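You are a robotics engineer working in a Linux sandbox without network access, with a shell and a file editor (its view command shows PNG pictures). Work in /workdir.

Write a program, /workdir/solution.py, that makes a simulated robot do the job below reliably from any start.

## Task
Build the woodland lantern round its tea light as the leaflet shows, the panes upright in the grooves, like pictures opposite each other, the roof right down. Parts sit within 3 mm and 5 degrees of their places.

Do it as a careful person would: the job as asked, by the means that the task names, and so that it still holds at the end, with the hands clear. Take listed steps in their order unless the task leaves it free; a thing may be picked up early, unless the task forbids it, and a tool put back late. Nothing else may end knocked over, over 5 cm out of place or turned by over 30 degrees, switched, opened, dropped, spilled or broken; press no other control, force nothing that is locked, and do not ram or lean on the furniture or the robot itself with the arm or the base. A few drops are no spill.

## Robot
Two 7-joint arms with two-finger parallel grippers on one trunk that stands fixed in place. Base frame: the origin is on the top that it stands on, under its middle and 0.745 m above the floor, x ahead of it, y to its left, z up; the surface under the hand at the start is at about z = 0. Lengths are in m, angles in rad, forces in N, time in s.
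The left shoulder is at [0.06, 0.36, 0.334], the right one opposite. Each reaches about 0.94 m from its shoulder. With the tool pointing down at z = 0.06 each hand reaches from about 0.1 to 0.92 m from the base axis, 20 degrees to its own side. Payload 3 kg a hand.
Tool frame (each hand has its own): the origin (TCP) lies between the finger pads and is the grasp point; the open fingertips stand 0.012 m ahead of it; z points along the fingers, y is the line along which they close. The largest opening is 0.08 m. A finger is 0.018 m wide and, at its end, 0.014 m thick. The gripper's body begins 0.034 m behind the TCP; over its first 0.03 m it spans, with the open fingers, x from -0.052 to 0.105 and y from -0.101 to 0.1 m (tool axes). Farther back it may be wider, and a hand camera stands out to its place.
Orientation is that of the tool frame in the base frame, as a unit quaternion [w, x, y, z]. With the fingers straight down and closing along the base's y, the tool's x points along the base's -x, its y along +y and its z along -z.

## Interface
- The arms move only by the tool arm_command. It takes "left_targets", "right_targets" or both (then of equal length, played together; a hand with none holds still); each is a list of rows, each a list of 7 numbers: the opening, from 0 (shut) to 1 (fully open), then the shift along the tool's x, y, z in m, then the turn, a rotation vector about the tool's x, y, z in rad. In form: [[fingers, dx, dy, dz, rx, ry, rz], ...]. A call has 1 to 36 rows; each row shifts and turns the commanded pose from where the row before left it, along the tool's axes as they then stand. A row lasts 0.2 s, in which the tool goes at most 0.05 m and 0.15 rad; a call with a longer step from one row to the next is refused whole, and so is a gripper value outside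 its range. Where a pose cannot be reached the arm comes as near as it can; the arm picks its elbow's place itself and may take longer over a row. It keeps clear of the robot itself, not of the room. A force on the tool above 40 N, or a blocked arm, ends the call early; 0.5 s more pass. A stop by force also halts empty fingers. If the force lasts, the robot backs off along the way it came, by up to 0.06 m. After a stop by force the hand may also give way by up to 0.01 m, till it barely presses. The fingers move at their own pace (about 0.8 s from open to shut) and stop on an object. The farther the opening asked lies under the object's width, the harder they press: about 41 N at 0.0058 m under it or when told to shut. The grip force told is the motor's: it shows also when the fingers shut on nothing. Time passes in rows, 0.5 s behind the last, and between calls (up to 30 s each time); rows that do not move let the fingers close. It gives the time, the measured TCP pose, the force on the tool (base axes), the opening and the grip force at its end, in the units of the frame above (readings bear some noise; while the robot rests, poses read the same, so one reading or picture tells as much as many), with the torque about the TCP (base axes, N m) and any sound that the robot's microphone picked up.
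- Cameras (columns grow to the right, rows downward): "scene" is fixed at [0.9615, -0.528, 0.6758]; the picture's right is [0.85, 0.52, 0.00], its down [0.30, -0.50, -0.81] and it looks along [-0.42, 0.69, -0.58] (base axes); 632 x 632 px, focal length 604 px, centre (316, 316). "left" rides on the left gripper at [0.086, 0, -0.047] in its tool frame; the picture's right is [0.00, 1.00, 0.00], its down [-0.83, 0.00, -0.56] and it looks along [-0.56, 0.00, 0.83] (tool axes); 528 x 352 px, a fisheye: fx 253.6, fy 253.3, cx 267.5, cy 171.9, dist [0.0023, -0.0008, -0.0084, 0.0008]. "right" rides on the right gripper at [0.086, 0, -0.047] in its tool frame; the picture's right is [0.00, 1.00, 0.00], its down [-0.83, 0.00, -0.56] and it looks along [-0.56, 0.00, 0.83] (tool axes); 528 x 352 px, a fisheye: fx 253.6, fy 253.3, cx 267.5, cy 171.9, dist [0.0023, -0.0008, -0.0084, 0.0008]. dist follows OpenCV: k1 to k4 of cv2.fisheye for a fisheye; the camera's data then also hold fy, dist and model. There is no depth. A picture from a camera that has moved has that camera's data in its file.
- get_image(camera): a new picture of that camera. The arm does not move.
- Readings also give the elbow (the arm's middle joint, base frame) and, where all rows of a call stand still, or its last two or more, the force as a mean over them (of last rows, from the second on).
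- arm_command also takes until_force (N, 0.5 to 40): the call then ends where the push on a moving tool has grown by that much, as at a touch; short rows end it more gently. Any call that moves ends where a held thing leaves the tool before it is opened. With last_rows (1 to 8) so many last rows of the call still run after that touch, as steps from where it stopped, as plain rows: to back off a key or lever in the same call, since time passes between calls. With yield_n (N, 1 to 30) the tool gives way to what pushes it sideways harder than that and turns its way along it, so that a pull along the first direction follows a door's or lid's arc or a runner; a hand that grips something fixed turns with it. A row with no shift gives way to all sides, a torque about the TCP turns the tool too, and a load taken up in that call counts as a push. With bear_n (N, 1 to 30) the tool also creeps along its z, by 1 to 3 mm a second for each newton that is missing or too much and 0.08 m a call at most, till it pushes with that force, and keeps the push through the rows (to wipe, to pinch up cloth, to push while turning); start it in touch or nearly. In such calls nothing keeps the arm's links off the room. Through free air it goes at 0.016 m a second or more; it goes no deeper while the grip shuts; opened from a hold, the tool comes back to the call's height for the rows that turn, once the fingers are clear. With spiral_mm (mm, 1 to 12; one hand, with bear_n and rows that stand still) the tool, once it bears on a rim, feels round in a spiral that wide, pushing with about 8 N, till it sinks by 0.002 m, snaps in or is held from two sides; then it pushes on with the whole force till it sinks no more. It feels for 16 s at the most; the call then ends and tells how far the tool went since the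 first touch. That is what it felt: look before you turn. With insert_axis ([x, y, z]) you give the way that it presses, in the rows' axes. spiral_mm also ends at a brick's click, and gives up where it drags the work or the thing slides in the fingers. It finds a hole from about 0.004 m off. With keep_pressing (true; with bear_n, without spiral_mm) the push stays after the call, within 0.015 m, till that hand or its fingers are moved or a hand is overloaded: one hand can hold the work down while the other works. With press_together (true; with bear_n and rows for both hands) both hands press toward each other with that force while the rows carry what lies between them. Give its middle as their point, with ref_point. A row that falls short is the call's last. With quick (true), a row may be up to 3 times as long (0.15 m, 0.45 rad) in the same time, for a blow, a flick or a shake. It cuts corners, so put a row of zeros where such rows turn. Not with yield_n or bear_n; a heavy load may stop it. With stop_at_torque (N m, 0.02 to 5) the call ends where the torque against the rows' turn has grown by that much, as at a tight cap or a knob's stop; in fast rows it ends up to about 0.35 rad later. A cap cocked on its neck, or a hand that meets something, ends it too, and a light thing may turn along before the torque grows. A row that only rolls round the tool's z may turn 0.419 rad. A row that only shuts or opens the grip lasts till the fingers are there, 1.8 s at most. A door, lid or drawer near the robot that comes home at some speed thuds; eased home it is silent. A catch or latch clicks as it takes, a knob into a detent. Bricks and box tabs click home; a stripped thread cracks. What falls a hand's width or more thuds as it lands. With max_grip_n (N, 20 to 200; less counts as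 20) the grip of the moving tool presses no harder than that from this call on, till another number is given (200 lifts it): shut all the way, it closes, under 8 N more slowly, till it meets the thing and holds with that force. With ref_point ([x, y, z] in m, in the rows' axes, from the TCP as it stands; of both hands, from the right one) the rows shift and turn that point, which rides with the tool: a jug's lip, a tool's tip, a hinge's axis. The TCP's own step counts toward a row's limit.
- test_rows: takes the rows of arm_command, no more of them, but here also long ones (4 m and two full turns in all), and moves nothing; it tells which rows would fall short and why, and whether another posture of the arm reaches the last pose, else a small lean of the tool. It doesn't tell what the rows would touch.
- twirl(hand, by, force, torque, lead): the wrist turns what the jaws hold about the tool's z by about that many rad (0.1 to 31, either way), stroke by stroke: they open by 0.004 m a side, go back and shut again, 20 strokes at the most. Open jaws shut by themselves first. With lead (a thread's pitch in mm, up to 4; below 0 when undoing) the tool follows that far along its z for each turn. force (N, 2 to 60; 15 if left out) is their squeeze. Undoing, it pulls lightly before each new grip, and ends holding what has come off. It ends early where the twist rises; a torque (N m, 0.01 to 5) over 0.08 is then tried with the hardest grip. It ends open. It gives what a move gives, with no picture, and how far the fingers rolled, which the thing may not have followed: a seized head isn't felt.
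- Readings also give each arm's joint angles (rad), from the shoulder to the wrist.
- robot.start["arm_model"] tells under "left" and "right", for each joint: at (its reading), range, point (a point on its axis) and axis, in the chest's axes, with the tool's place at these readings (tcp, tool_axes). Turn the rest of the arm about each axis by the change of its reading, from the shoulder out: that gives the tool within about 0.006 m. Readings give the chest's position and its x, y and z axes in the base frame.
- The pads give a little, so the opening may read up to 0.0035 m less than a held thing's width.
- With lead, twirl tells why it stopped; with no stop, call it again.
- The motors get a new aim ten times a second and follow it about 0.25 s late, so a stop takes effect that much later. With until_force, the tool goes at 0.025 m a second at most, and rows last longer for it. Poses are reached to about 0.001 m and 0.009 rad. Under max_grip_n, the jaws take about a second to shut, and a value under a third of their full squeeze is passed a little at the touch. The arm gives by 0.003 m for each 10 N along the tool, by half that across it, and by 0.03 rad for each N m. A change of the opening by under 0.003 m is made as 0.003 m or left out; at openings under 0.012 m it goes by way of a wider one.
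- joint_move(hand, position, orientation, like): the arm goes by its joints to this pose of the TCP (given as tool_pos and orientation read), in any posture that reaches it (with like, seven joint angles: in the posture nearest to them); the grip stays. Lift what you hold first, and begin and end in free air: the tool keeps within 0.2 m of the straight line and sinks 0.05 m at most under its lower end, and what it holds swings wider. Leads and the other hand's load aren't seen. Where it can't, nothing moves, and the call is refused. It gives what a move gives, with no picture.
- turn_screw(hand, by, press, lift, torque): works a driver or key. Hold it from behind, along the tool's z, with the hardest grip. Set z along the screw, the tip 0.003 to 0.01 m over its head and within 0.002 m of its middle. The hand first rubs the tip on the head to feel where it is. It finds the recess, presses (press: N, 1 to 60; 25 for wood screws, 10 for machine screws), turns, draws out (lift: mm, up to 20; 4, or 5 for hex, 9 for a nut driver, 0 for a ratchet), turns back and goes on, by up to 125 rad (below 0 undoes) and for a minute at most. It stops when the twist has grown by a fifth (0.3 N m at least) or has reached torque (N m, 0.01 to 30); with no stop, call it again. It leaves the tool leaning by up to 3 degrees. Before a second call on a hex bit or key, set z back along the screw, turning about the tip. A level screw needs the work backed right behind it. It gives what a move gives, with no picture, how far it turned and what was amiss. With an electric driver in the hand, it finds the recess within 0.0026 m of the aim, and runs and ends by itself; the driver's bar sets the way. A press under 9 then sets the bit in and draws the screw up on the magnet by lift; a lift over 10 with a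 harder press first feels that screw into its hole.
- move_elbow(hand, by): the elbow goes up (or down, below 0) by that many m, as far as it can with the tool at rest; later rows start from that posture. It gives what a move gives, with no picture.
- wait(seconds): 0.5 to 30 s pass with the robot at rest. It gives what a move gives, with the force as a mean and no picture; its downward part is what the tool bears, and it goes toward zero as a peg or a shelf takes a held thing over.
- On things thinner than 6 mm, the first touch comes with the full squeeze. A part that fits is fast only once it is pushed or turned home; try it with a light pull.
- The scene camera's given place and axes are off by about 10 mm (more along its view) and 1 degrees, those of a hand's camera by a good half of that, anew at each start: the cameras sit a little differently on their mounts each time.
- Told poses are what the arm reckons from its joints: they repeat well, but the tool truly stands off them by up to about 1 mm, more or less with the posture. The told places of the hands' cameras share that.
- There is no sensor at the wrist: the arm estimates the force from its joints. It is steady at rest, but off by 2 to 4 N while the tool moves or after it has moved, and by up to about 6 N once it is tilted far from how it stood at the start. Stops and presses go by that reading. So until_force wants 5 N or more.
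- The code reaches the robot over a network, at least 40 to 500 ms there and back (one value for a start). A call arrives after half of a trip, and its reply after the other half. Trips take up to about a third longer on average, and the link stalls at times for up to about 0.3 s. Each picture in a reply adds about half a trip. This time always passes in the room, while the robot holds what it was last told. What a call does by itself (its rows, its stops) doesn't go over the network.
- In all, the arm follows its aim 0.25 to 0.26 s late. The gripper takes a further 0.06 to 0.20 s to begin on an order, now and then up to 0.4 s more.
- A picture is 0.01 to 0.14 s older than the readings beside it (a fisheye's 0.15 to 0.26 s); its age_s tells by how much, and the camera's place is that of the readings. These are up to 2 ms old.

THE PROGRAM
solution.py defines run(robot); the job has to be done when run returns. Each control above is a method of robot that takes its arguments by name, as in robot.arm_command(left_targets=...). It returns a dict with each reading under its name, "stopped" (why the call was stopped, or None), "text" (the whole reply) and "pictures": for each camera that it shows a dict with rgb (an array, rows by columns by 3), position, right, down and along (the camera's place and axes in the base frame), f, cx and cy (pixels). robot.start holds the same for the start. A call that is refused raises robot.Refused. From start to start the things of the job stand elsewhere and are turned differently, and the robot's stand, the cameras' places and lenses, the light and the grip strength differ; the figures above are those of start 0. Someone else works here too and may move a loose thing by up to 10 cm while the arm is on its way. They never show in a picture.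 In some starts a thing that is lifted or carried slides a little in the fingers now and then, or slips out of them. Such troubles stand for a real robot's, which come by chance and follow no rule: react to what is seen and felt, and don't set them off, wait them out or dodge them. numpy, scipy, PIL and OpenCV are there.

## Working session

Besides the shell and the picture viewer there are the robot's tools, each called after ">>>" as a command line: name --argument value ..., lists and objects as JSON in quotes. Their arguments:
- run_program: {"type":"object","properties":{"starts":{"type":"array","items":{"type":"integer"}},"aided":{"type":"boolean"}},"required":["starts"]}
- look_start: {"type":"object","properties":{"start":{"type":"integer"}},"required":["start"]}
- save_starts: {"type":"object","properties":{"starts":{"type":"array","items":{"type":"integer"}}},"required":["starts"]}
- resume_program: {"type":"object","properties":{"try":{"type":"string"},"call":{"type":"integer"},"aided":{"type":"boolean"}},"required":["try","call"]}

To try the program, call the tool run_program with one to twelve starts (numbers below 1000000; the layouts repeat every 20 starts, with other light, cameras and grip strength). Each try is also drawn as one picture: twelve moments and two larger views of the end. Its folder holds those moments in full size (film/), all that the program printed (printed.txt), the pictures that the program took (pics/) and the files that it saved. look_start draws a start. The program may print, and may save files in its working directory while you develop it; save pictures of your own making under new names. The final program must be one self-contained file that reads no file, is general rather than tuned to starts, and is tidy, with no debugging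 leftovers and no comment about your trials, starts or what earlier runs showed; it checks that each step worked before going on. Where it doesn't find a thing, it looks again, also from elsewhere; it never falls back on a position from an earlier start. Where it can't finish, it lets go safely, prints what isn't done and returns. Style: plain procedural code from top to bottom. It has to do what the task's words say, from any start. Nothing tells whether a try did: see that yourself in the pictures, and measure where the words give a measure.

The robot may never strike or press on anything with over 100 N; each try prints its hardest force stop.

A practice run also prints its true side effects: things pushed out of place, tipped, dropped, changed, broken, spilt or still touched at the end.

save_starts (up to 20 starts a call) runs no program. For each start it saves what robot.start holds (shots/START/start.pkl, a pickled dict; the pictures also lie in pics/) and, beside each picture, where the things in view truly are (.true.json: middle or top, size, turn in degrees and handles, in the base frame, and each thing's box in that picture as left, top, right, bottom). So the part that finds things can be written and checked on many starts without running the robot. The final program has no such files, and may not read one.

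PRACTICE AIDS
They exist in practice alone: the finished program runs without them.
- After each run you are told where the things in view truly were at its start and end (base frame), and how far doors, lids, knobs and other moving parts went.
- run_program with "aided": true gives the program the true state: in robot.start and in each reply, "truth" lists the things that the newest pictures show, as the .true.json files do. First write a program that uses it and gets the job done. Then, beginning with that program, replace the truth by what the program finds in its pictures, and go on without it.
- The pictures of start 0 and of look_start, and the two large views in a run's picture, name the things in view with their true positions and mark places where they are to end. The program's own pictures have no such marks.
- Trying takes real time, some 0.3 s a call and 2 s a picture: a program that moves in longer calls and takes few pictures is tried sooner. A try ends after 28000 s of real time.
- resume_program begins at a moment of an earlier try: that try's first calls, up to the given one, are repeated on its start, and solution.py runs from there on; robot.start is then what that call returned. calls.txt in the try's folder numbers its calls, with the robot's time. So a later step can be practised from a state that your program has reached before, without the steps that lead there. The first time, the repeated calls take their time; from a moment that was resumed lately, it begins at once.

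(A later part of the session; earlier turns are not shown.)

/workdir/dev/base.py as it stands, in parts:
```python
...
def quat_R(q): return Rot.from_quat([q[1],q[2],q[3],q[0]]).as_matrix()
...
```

View /workdir/pics/a.png

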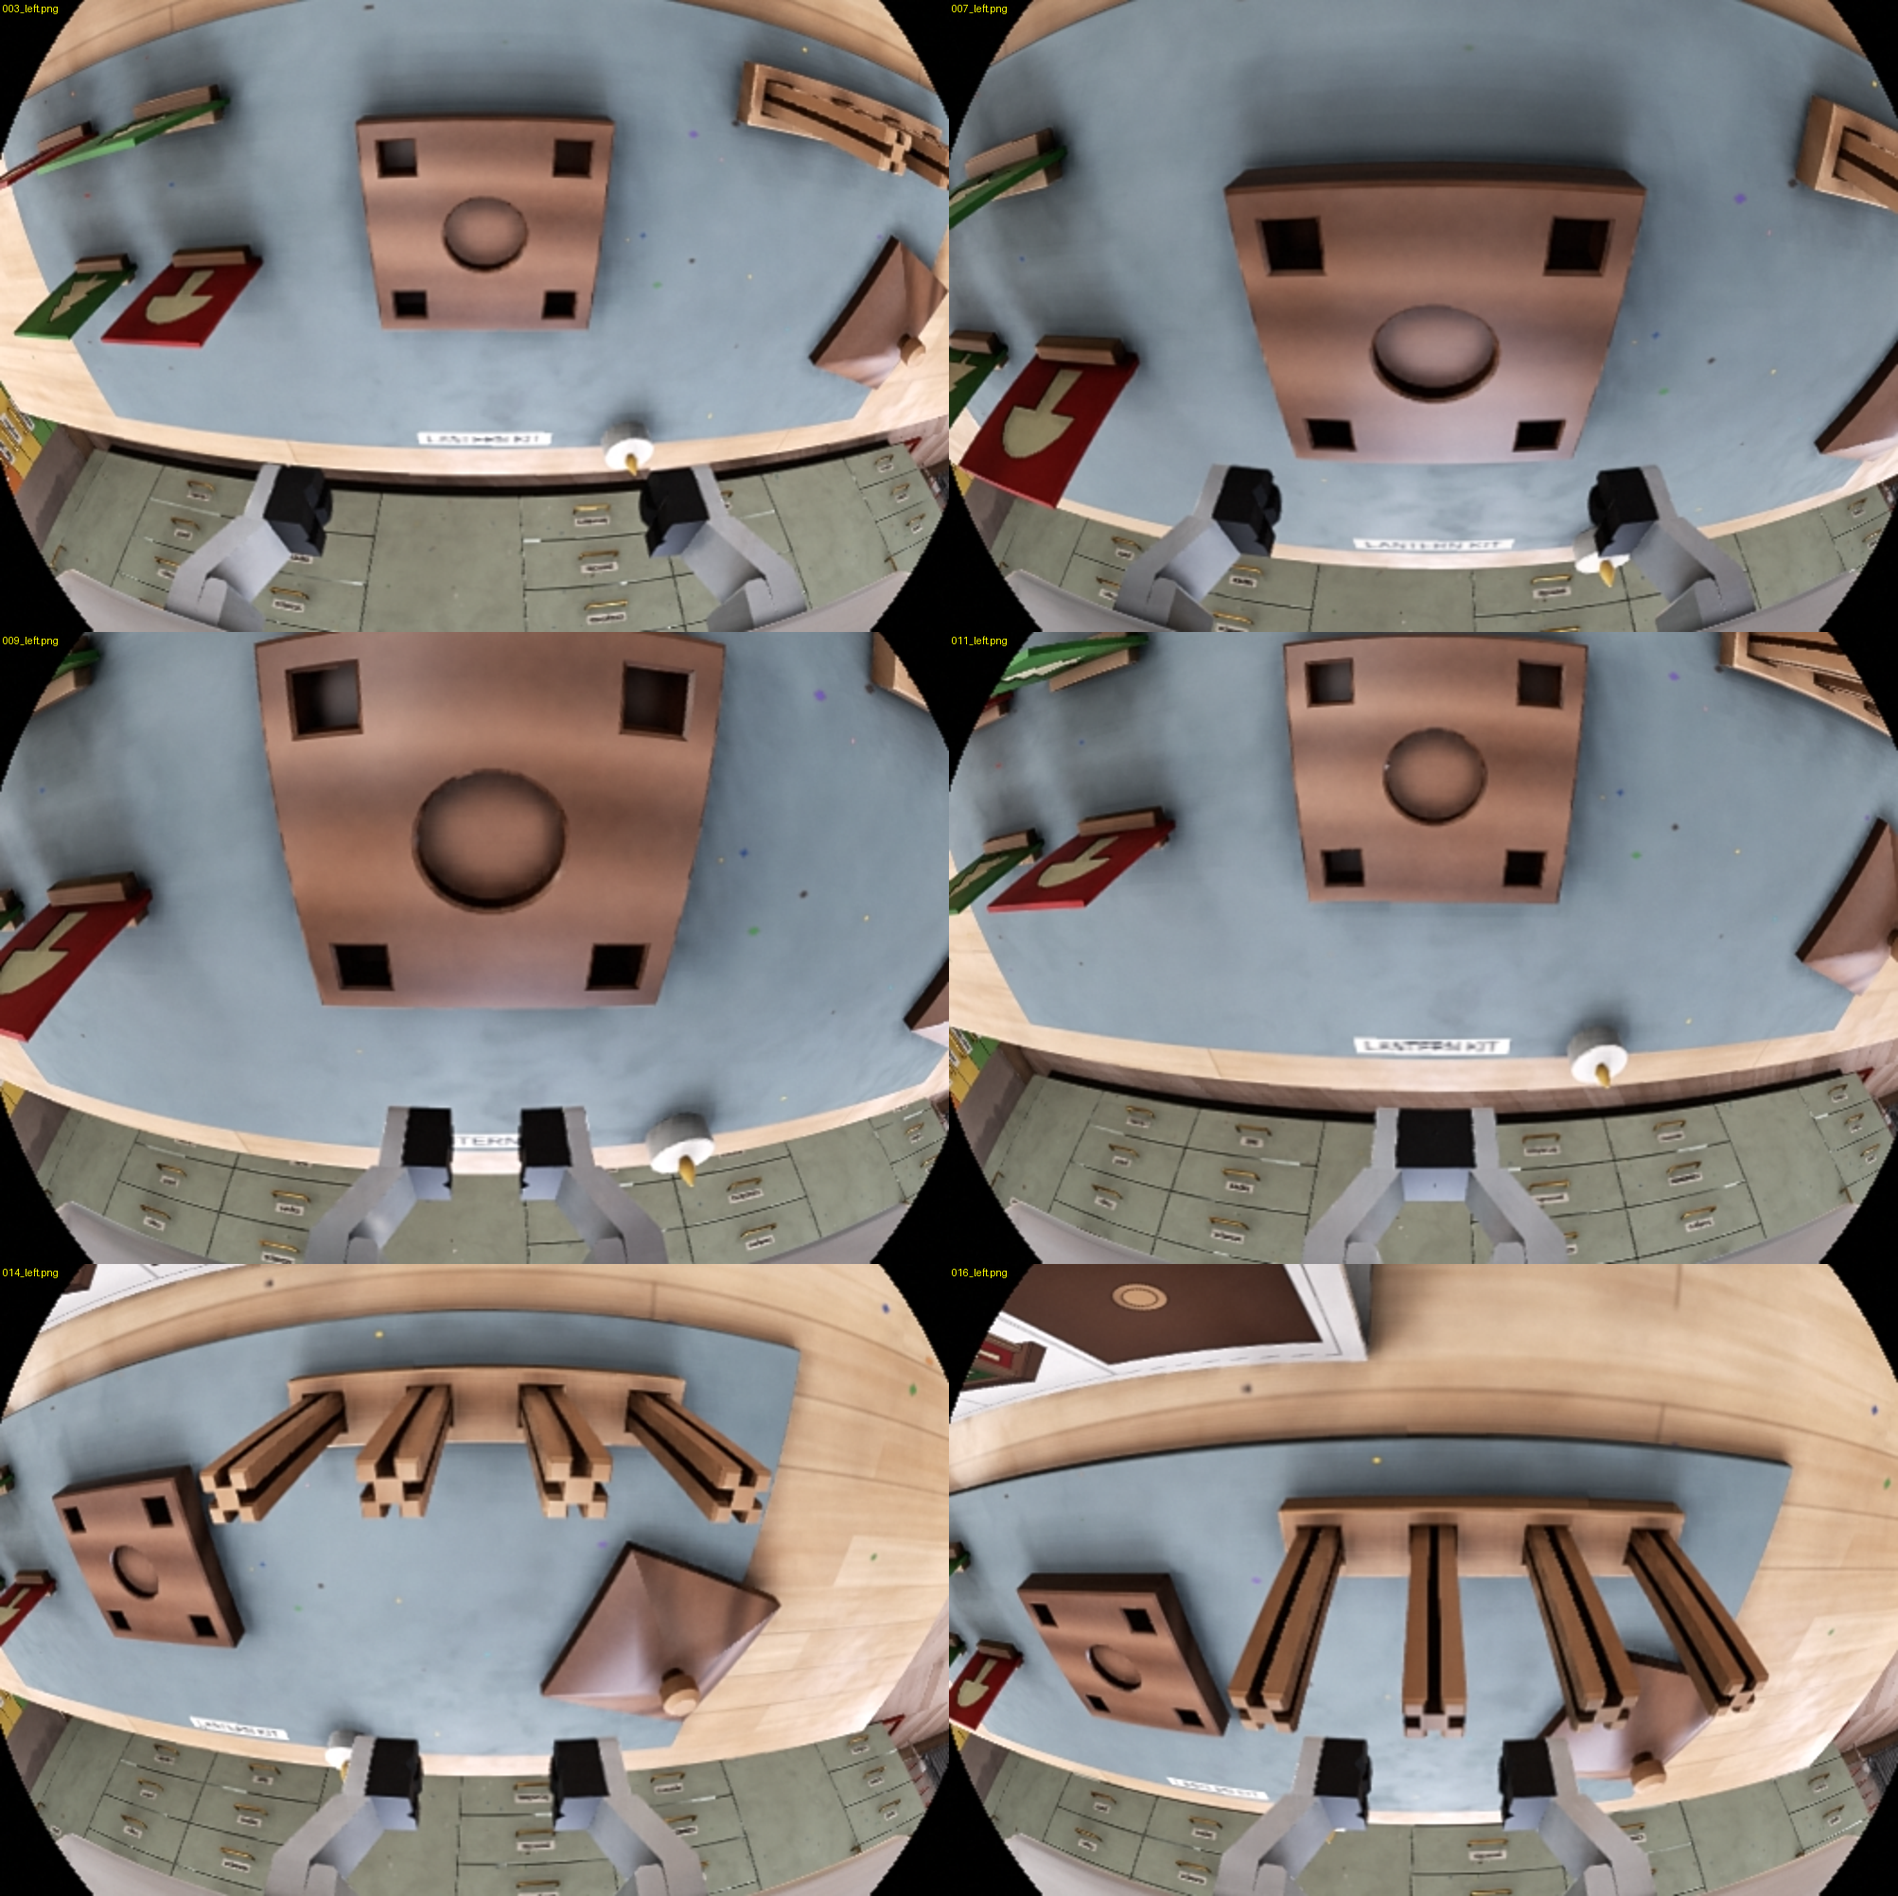

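View /workdir/pics/b.png

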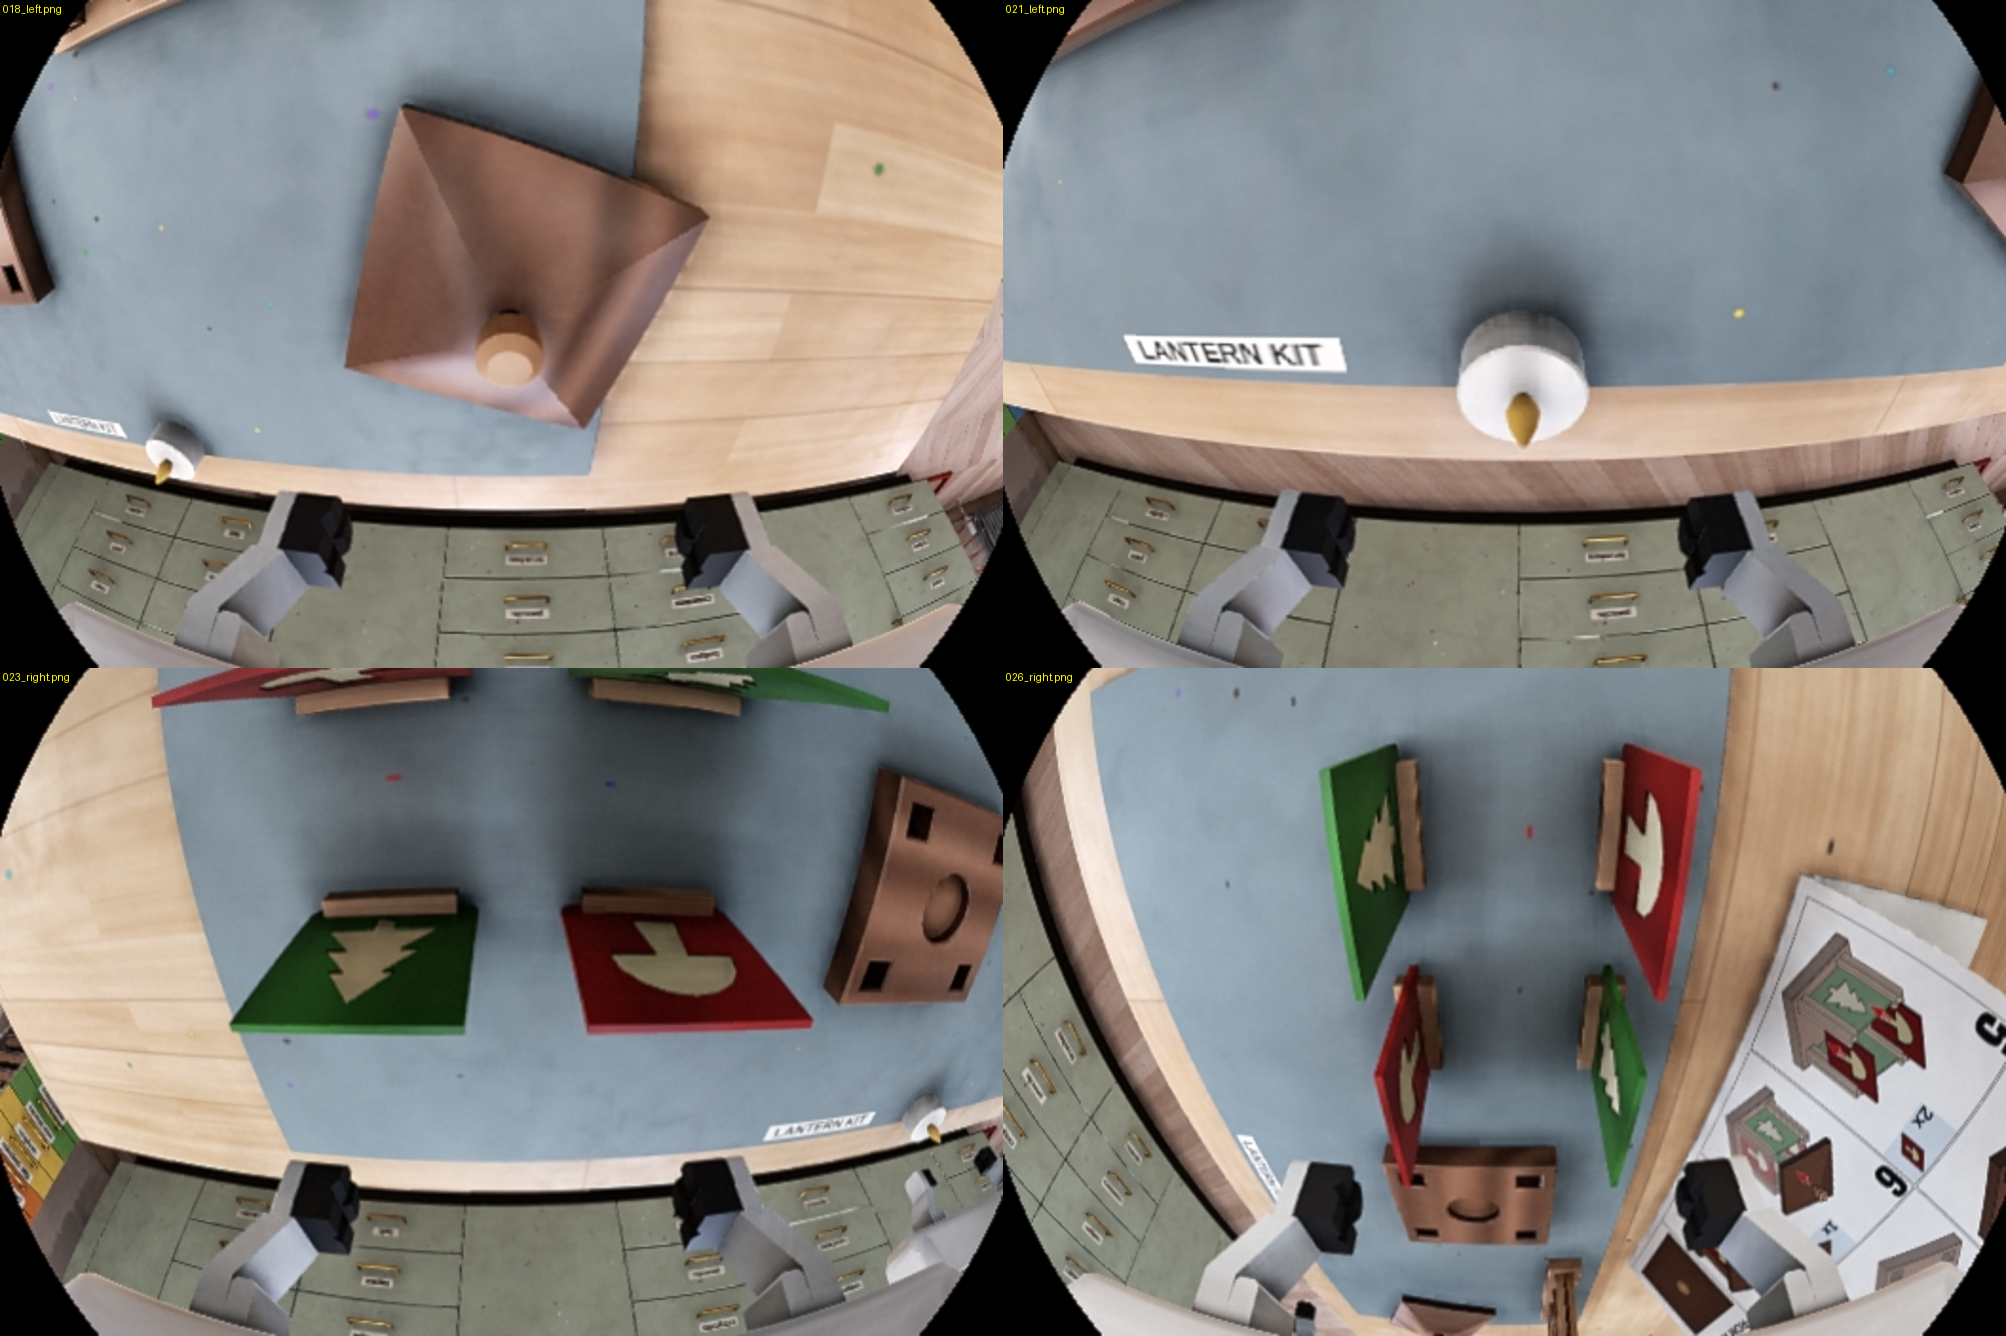

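```bash
cd /workdir; cat > dev/t1.py <<'EOF'
import pickle,numpy as np,sys
sys.path.insert(0,'dev')
from base import *
np.set_printoptions(precision=2,suppress=True,linewidth=200)
def mount(r,pic,h):
    p=np.array(r[h+'_tool_pos']);R=quat_R(r[h+'_orientation'])
    C=np.array([pic['right'],pic['down'],pic['along']]).T
    return R.T@(pic['position']-p)*1e3, Rot.from_matrix(R.T@C).as_rotvec()*1e3
for s in range(0,20,2):
    d=pickle.load(open(f'shots/{s}/start.pkl','rb'))
    print(s,[mount(d,d['pictures'][h],h) for h in ('left','right')],[d['pictures']['left'][k] for k in ('f','fy','cx','cy','dist')])
L=pickle.load(open('runs/003_start0/log.pkl','rb'))
for tag,r in L:
    if 'clock' in r: last=r
    else:
        for h,p in r['pictures'].items(): print(tag,h,mount(last,p,h))
from PIL import Image
W=Image.new('RGB',(528*3,120*7))
for s in range(20):
    W.paste(Image.open(f'shots/{s}/pics/000_left.png').crop((0,232,528,352)),((s%3)*528,(s//3)*120))
W.save('pics/a.png')
EOF
python3 dev/t1.py
```

```text
0 [(array([ 86.  ,   0.73, -47.1 ]), array([-466.56, -467.94, 1519.68])), (array([ 84.8,   0.4, -48. ]), array([-465.22, -467.45, 1520.43]))] [253.6, 253.3, 267.5, 171.9, array([ 0.  , -0.  , -0.01,  0.  ])]
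2 [(array([ 85.91,  -0.7 , -47.17]), array([-468.21, -466.48, 1520.11])), (array([ 86.8 ,  -0.4 , -47.97]), array([-468.88, -466.31, 1518.94]))] [253.6, 253.3, 267.5, 171.9, array([ 0.  , -0.  , -0.01,  0.  ])]
4 [(array([ 84.6,   0.5, -46.7]), array([-467.83, -466.6 , 1519.07])), (array([ 85.4,  -1.2, -48.2]), array([-467.72, -466.46, 1518.86]))] [253.6, 253.3, 267.5, 171.9, array([ 0.  , -0.  , -0.01,  0.  ])]
6 [(array([ 86.8,  -0.7, -47.3]), array([-465.87, -467.12, 1519.83])), (array([ 86.6,   0.8, -48.4]), array([-465.16, -467.4 , 1520.57]))] [253.6, 253.3, 267.5, 171.9, array([ 0.  , -0.  , -0.01,  0.  ])]
8 [(array([ 86.59,  -0.05, -47.03]), array([-466.29, -468.32, 1519.06])), (array([ 86.2,   0.7, -48.1]), array([-466.8 , -467.23, 1518.7 ]))] [253.6, 253.3, 267.5, 171.9, array([ 0.  , -0.  , -0.01,  0.  ])]
10 [(array([ 86.5,   0.9, -46.9]), array([-466.91, -469.8 , 1521.18])), (array([ 85.2,   1. , -48. ]), array([-467.27, -469.43, 1521.07]))] [253.6, 253.3, 267.5, 171.9, array([ 0.  , -0.  , -0.01,  0.  ])]
12 [(array([ 86.69,  -0.43, -46.83]), array([-470.21, -468.99, 1519.32])), (array([ 86.4,   1. , -48.1]), array([-468.73, -469.48, 1518.51]))] [253.6, 253.3, 267.5, 171.9, array([ 0.  , -0.  , -0.01,  0.  ])]
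14 [(array([ 86.1,  -0.7, -46.9]), array([-466.78, -467.21, 1520.41])), (array([ 86.7,   0. , -47.8]), array([-466.79, -466.85, 1520.82]))] [253.6, 253.3, 267.5, 171.9, array([ 0.  , -0.  , -0.01,  0.  ])]
16 [(array([ 86.7,  -0.5, -47. ]), array([-468.29, -468.26, 1521.58])), (array([ 86.7 ,   1.17, -48.1 ]), array([-468.11, -468.65, 1522.23]))] [253.6, 253.3, 267.5, 171.9, array([ 0.  , -0.  , -0.01,  0.  ])]
18 [(array([ 87.19,  -0.81, -46.93]), array([-467.73, -469.36, 1520.68])), (array([ 86.4 ,   0.7 , -47.97]), array([-468.  , -466.52, 1520.52]))] [253.6, 253.3, 267.5, 171.9, array([ 0.  , -0.  , -0.01,  0.  ])]
v1 left (array([ 85.7 ,   0.83, -47.2 ]), array([-465.92, -468.49, 1519.96]))
v2 left (array([ 85.6 ,   0.41, -47.3 ]), array([-464.78, -467.41, 1519.49]))
v3 left (array([ 85.8 ,   0.85, -47.23]), array([-465.68, -468.51, 1519.2 ]))
v4 left (array([ 85.81,   0.72, -47.34]), array([-464.8 , -467.67, 1520.88]))
v5 left (array([ 85.79,   0.27, -47.16]), array([-467.68, -466.3 , 1520.36]))
v6 left (array([ 85.81,   0.92, -46.94]), array([-463.5 , -468.05, 1521.  ]))
v7 left (array([ 86.  ,   0.49, -46.9 ]), array([-465.51, -467.44, 1520.2 ]))
v8 left (array([ 86.29,   0.67, -47.06]), array([-466.45, -470.3 , 1520.72]))
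r1 right (array([ 85.3 ,   0.4 , -47.73]), array([-467.17, -467.7 , 1521.06]))
r2 right (array([ 85.57,  -0.59, -47.44]), array([-468.74, -467.2 , 1522.32]))
```

View /workdir/pics/a.png

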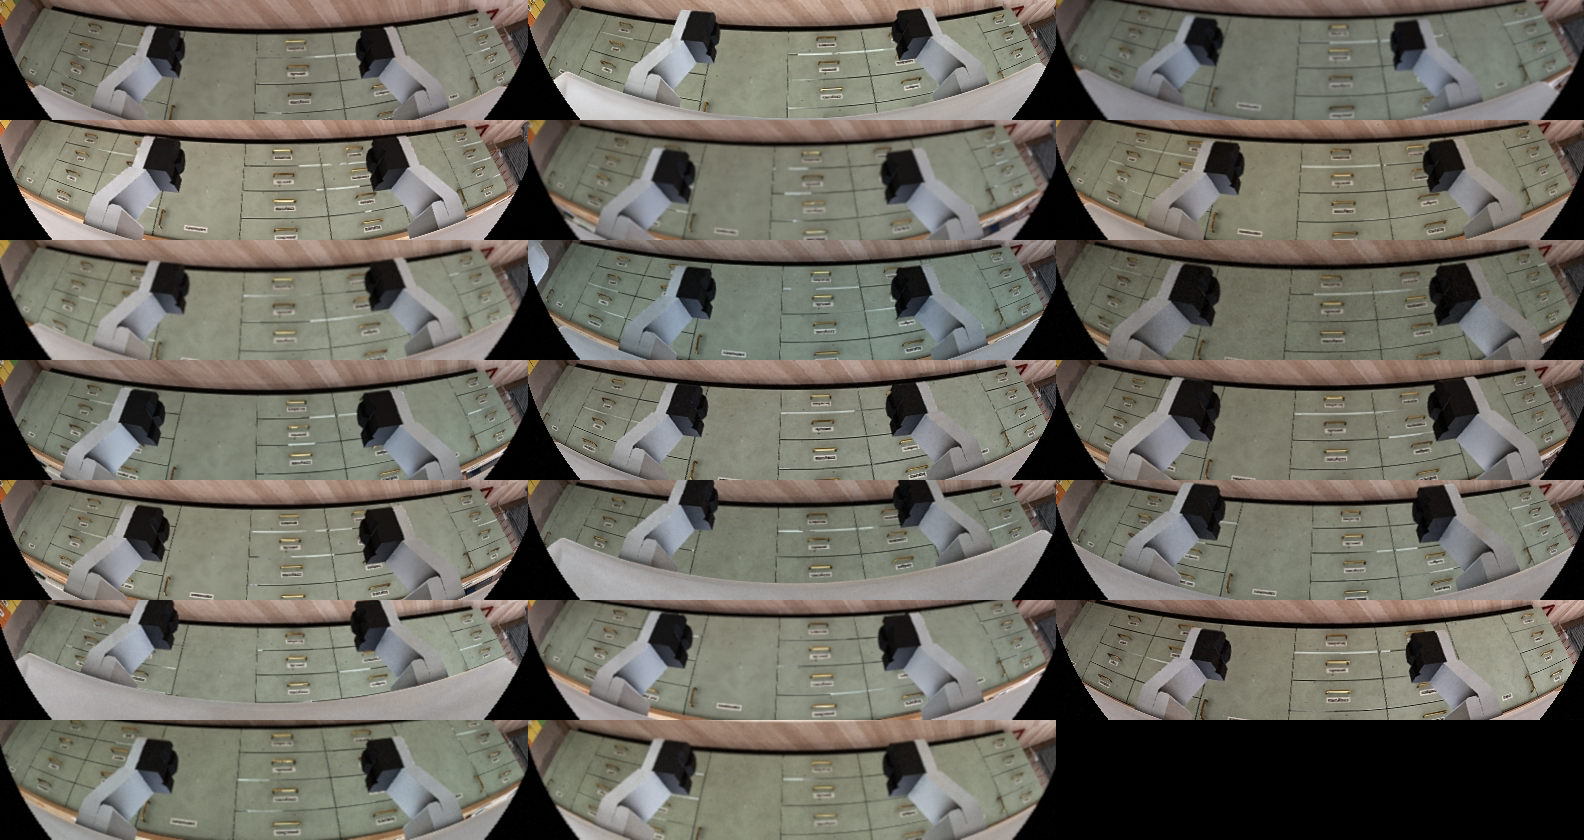

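```bash
cd /workdir; python3 -c "
from PIL import Image
P='runs/003_start0/pics/'
cr=[('009_left',(140,0,240,75)),('014_left',(185,85,285,160)),('016_left',(220,205,320,280)),('023_right',(280,100,440,220)),('007_left',(90,250,210,340)),('018_left',(220,140,320,215))]
W=Image.new('RGB',(1800,900))
for k,(n,c) in enumerate(cr):
    W.paste(Image.open(P+n+'.png').crop(c).resize((600,450),Image.BICUBIC),((k%3)*600,(k//3)*450))
W.save('pics/a.png')
"
```

```text
(no output)
```

View /workdir/pics/a.png

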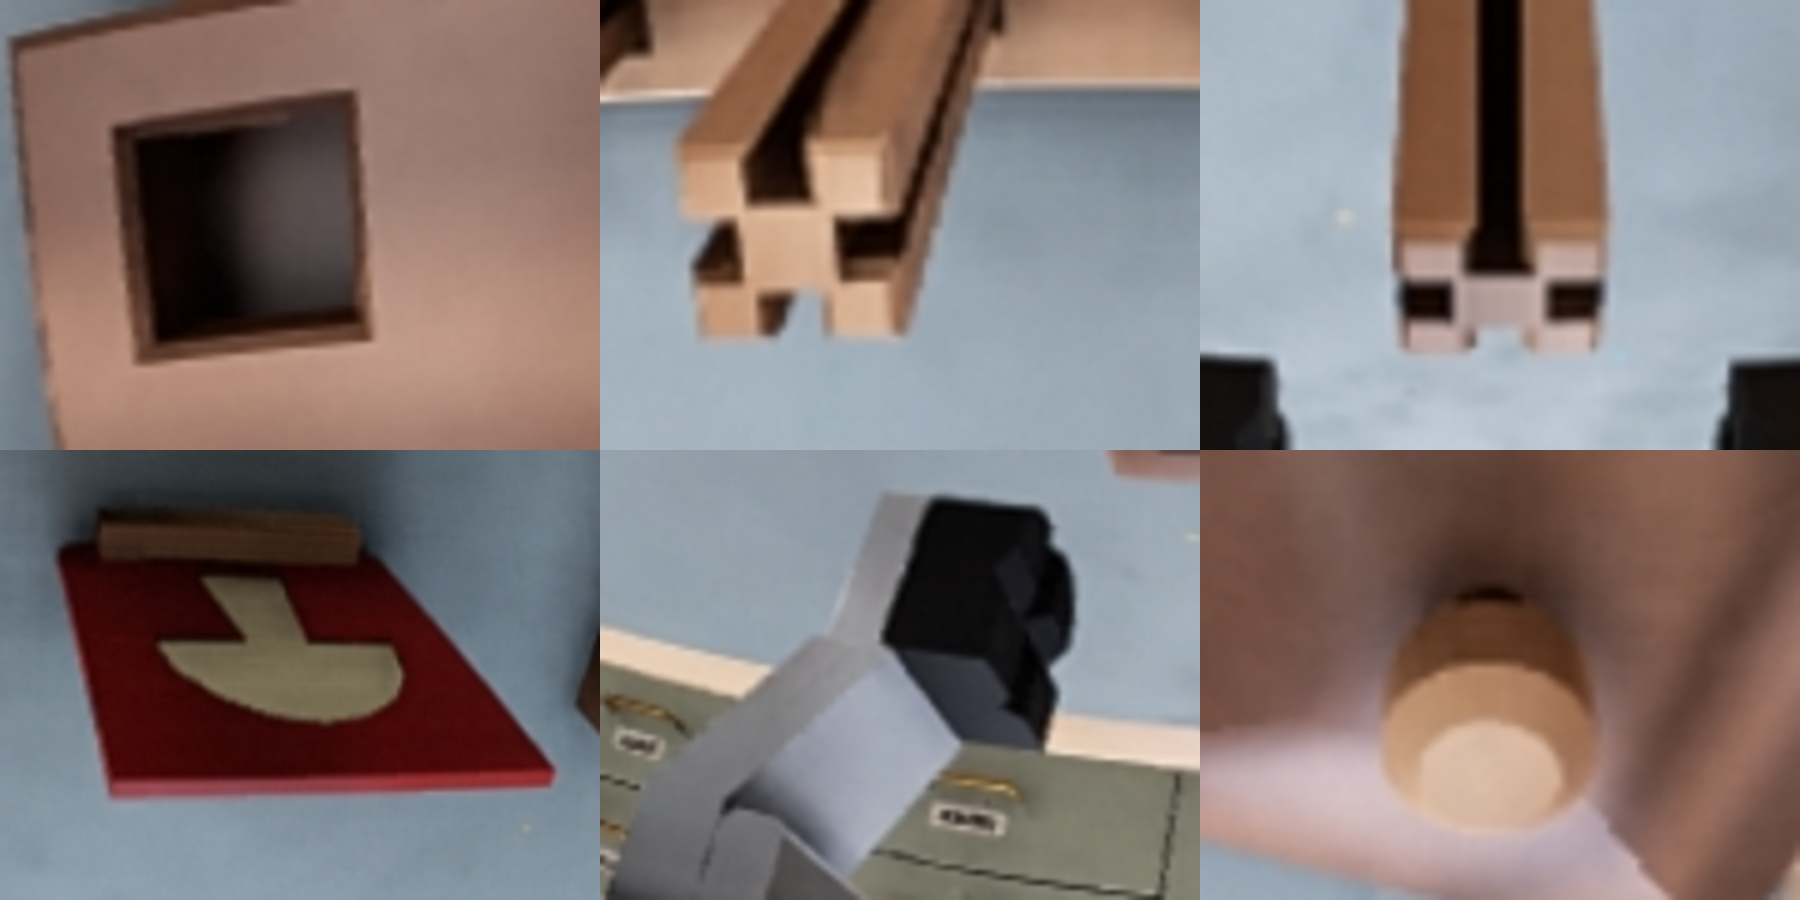

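```bash
cd /workdir; cat > dev/vis0.py <<'EOF'
import numpy as np, cv2, pickle
from scipy.spatial.transform import Rotation as Rot
np.set_printoptions(precision=3,suppress=True,linewidth=200)
def rot(v): return Rot.from_rotvec(v).as_matrix()
def quat_R(q): return Rot.from_quat([q[1],q[2],q[3],q[0]]).as_matrix()
def mkview(pic,r=None,h=None):
    R=np.array([pic['right'],pic['down'],pic['along']]).T
    U,_,Vt=np.linalg.svd(R); R=U@Vt
    v=dict(img=cv2.GaussianBlur(pic['rgb'].astype(np.float32),(0,0),0.6),rgb=pic['rgb'],p=np.array(pic['position']),R=R,f=np.array([pic['f'],pic.get('fy',pic['f'])]),c=np.array([pic['cx'],pic['cy']]),dist=pic.get('dist'))
    if r is not None and h!='scene':
        v['tp']=np.array(r[h+'_tool_pos']); v['tR']=quat_R(r[h+'_orientation']); v['open']=r[h+'_opening']; v['r']=r
    v['h']=h
    return v
def load(path):
    L=pickle.load(open(path,'rb')); out=[]
    for tag,r in L:
        if 'clock' in r: last=r
        for h,p in r['pictures'].items():
            v=mkview(p,last,h); v['tag']=tag; v['truth']=r.get('truth'); out.append(v)
    return out
def campose(v,m): return v['p']+v['R']@m[:3], v['R']@rot(m[3:6])
def proj(v,cam,P):
    Q=(P-cam[0])@cam[1]
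    if v['dist'] is None: return Q[:,:2]/Q[:,2:]*v['f']+v['c']
    r=np.hypot(Q[:,0],Q[:,1])+1e-12; t=np.arctan2(r,Q[:,2]); k=v['dist']; t2=t*t
    td=t*(1+t2*(k[0]+t2*(k[1]+t2*(k[2]+t2*k[3]))))
    return Q[:,:2]*(td/r)[:,None]*v['f']+v['c']
def hits(img,uv,n,rad,want):
    s=np.arange(-rad-1,rad+1.01,0.5); t=np.stack([-n[:,1],n[:,0]],1)
    prof=0
    for k in (-1,0,1):
        X=(uv+k*t)[:,None,:]+n[:,None,:]*s[None,:,None]
        prof=prof+cv2.remap(img,X[...,0].astype(np.float32),X[...,1].astype(np.float32),cv2.INTER_CUBIC,borderMode=cv2.BORDER_REPLICATE)/3
    g=prof[:,2:]-prof[:,:-2]; s=s[1:-1]
    sc=np.where(np.abs(want).sum(1)[:,None]>0,np.einsum('nsc,nc->ns',g,want),np.linalg.norm(g,axis=2))
    pk=(sc[:,1:-1]>=sc[:,:-2])&(sc[:,1:-1]>sc[:,2:])
    val=np.where(pk,sc[:,1:-1],0)*np.exp(-0.5*(s[1:-1]/(rad*0.8))**2)
    i=val.argmax(1)+1; a=np.arange(len(i))
    y0,y1,y2=sc[a,i-1],sc[a,i],sc[a,i+1]
    d=0.5*(y0-y2)/np.minimum(y0-2*y1+y2,-1e-6)
    return s[i]+0.5*np.clip(d,-1,1),np.where(val.max(1)>0,y1,0)
def seg(a,b,n,trim=0.1):
    a=np.array(a,float);b=np.array(b,float); t=np.linspace(trim,1-trim,n)[:,None]
    return a+(b-a)*t, np.tile((b-a)/np.linalg.norm(b-a),(n,1))
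def fit(build,x,sig,radii,thr=4,draw=None,px=0.3):
    x0=np.array(x,float); x=x0.copy(); sig=np.array(sig,float)
    for rad in radii:
        B=build(x); obs=[]
        for v,cam,P,T,W in B:
            uv=proj(v,cam,P); t=proj(v,cam,P+T*1e-4)-uv; t/=np.linalg.norm(t,axis=1)[:,None]+1e-12
            n=np.stack([t[:,1],-t[:,0]],1)
            d,st=hits(v['img'],uv,n,rad,W)
            H,Wd=v['img'].shape[:2]
            ok=(st>thr)&(uv[:,0]>3)&(uv[:,0]<Wd-4)&(uv[:,1]>3)&(uv[:,1]<H-4)
            obs.append((uv+n*d[:,None],n,ok))
        res=lambda x:np.concatenate([(((proj(v,cam,P)-q)*n).sum(1))[ok] for (v,cam,P,T,W),(q,n,ok) in zip(build(x),obs)])
        r=res(x); J=np.stack([(res(x+np.eye(len(x))[i]*1e-6)-r)/1e-6 for i in range(len(x))],1)
        dx=np.zeros(len(x))
        for it in range(8):
            e=r+J@dx; c=max(0.35,rad*0.5*0.75**it); w=1/(1+(e/c)**2)/px**2
            A=J.T@(J*w[:,None])+np.diag(1/sig**2); dx=-np.linalg.solve(A,J.T@(w*r)+(x-x0)/sig**2)
        x=x+dx
    e=res(x)
    if draw:
        ims=[]
        for (v,cam,P,T,W),(q,n,ok) in zip(build(x),obs):
            Z=3; im=cv2.resize(v['rgb'],None,fx=Z,fy=Z,interpolation=cv2.INTER_CUBIC); uv=proj(v,cam,P); ee=((uv-q)*n).sum(1)
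            for a,b,o in zip(uv,ee,ok):
                if np.abs(a).max()<2000: cv2.circle(im,tuple(np.round((a+.5)*Z-.5).astype(int)),1,(0,255,0) if o and abs(b)<.5 else (255,0,0) if o else (0,0,255),-1)
            ims.append(im)
        draw.append(ims)
    return x,dict(med=np.median(np.abs(e)),n=len(e),sd=np.sqrt(np.diag(np.linalg.inv(A))),e=e,obs=obs)
EOF
cat > dev/t2.py <<'EOF'
import sys; sys.path.insert(0,'dev')
from vis0 import *
V=[v for v in load('runs/003_start0/log.pkl') if v['tag'] in('v1','v2','v3','v4')]
def square(c,h,z,n,want):
    P=[];T=[]
    q=[(-1,-1),(1,-1),(1,1),(-1,1)]
    for i in range(4):
        a,b=q[i],q[(i+1)%4]
        p,t=seg((c[0]+a[0]*h,c[1]+a[1]*h,z),(c[0]+b[0]*h,c[1]+b[1]*h,z),n,0.15 if n<10 else .05);P.append(p);T.append(t)
    P=np.concatenate(P);return P,np.concatenate(T),np.tile(want,(len(P),1))
def build(x):
    m=x[:6]; F=x[6:9]; R=rot([0,0,x[9]]); s,h,rr=x[10:13]
    parts=[square((0,0),0.058,0,20,[0,0,0])]+[square((a*s,b*s),h,0,5,[.7,.5,.5]) for a in(-1,1) for b in(-1,1)]
    a=np.linspace(0,2*np.pi,30,endpoint=False)
    parts.append((np.stack([rr*np.cos(a),rr*np.sin(a),0*a],1),np.stack([-np.sin(a),np.cos(a),0*a],1),np.tile([.7,.5,.5],(30,1))))
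    P,T,W=[np.concatenate(z) for z in zip(*parts)]
    return [(v,campose(v,m),P@R.T+F,T@R.T,W) for v in V]
D=[0]
x,i=fit(build,[0]*6+[.49,.05,.029,0,.04,.0095,.02],[.005]*3+[.01]*3+[.001,.001,.001,.01,.003,.003,.003],[12,8,5,3,2,1.5,1.5],draw=D)
print(x*1e3,i['med'],i['n'],i['sd']*1e3)
ims=D[1]; cv2.imwrite('pics/a.png',np.vstack([np.hstack([a[:800,350:1250] for a in ims[:2]]),np.hstack([a[:800,350:1250] for a in ims[2:]])])[...,::-1])
EOF
python3 dev/t2.py
```

```text
[ -3.058  -4.065  -8.714  -0.136   5.732   0.534 490.888  49.998  28.77    3.554  45.941  11.862  16.236] 0.42548390250440166 493 [0.96  0.963 0.975 0.415 0.596 0.812 0.959 0.954 0.978 0.983 0.04  0.037 0.035]
```

View /workdir/pics/a.png

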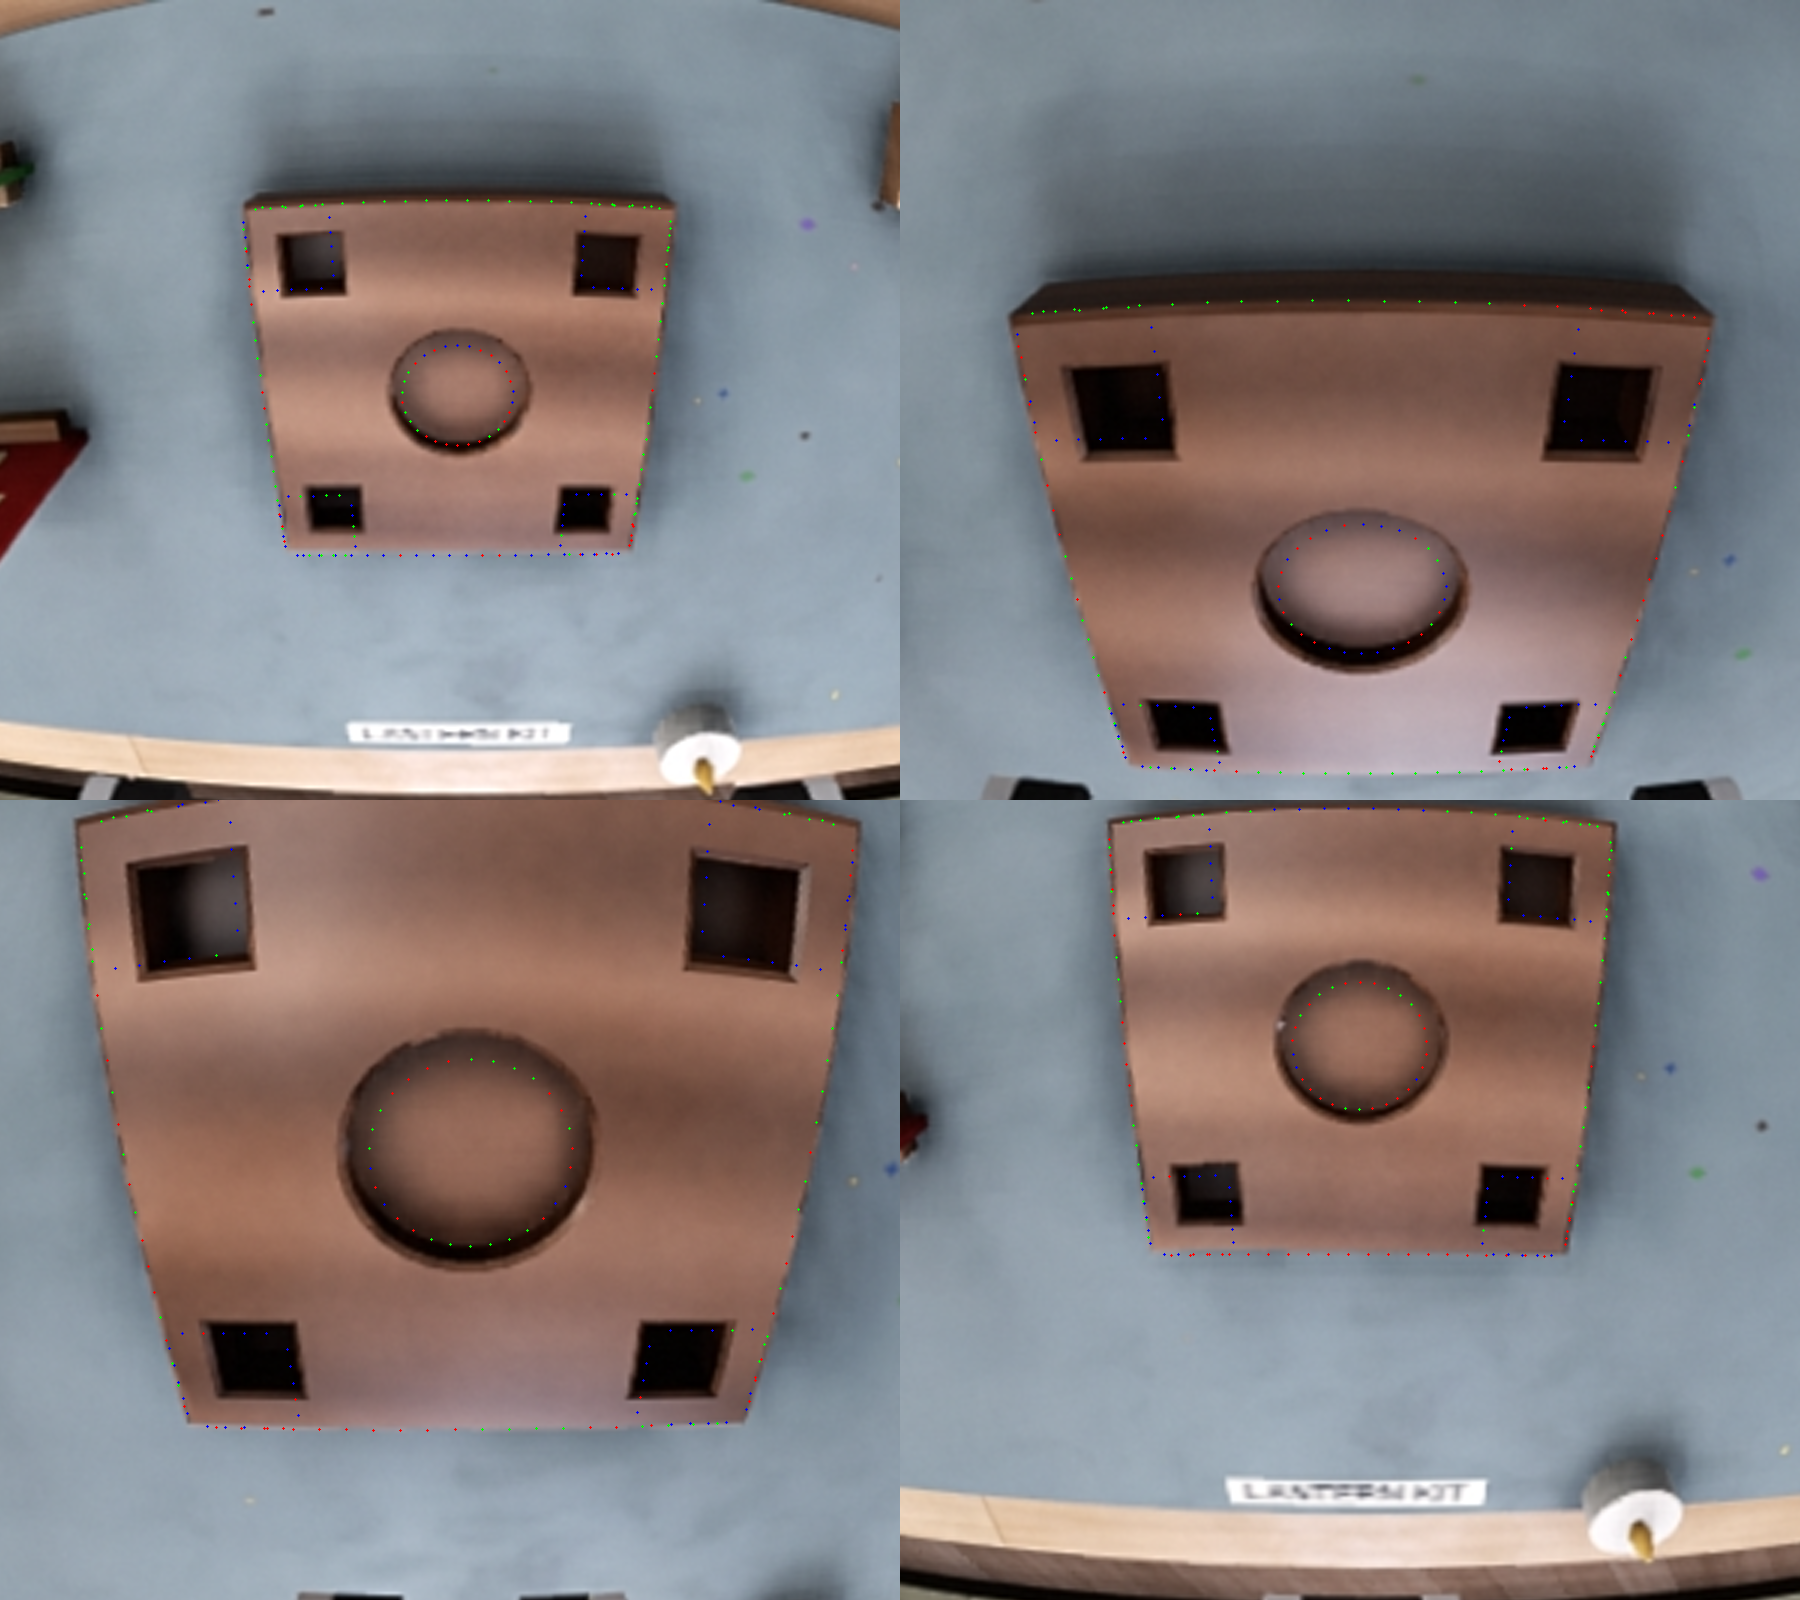

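```bash
cd /workdir; sed -i 's/n=np.stack(\[t\[:,1\],-t\[:,0\]\],1)/n=np.stack([-t[:,1],t[:,0]],1)/' dev/vis0.py; python3 dev/t2.py
```

```text
[ -2.036  -5.219  -8.197  -5.864  -0.212   0.813 490.723  50.1    28.738   2.033  40.005   8.669  21.087] 0.4475628585501469 709 [0.951 0.953 0.971 0.374 0.468 0.607 0.947 0.948 0.977 0.729 0.022 0.017 0.028]
```

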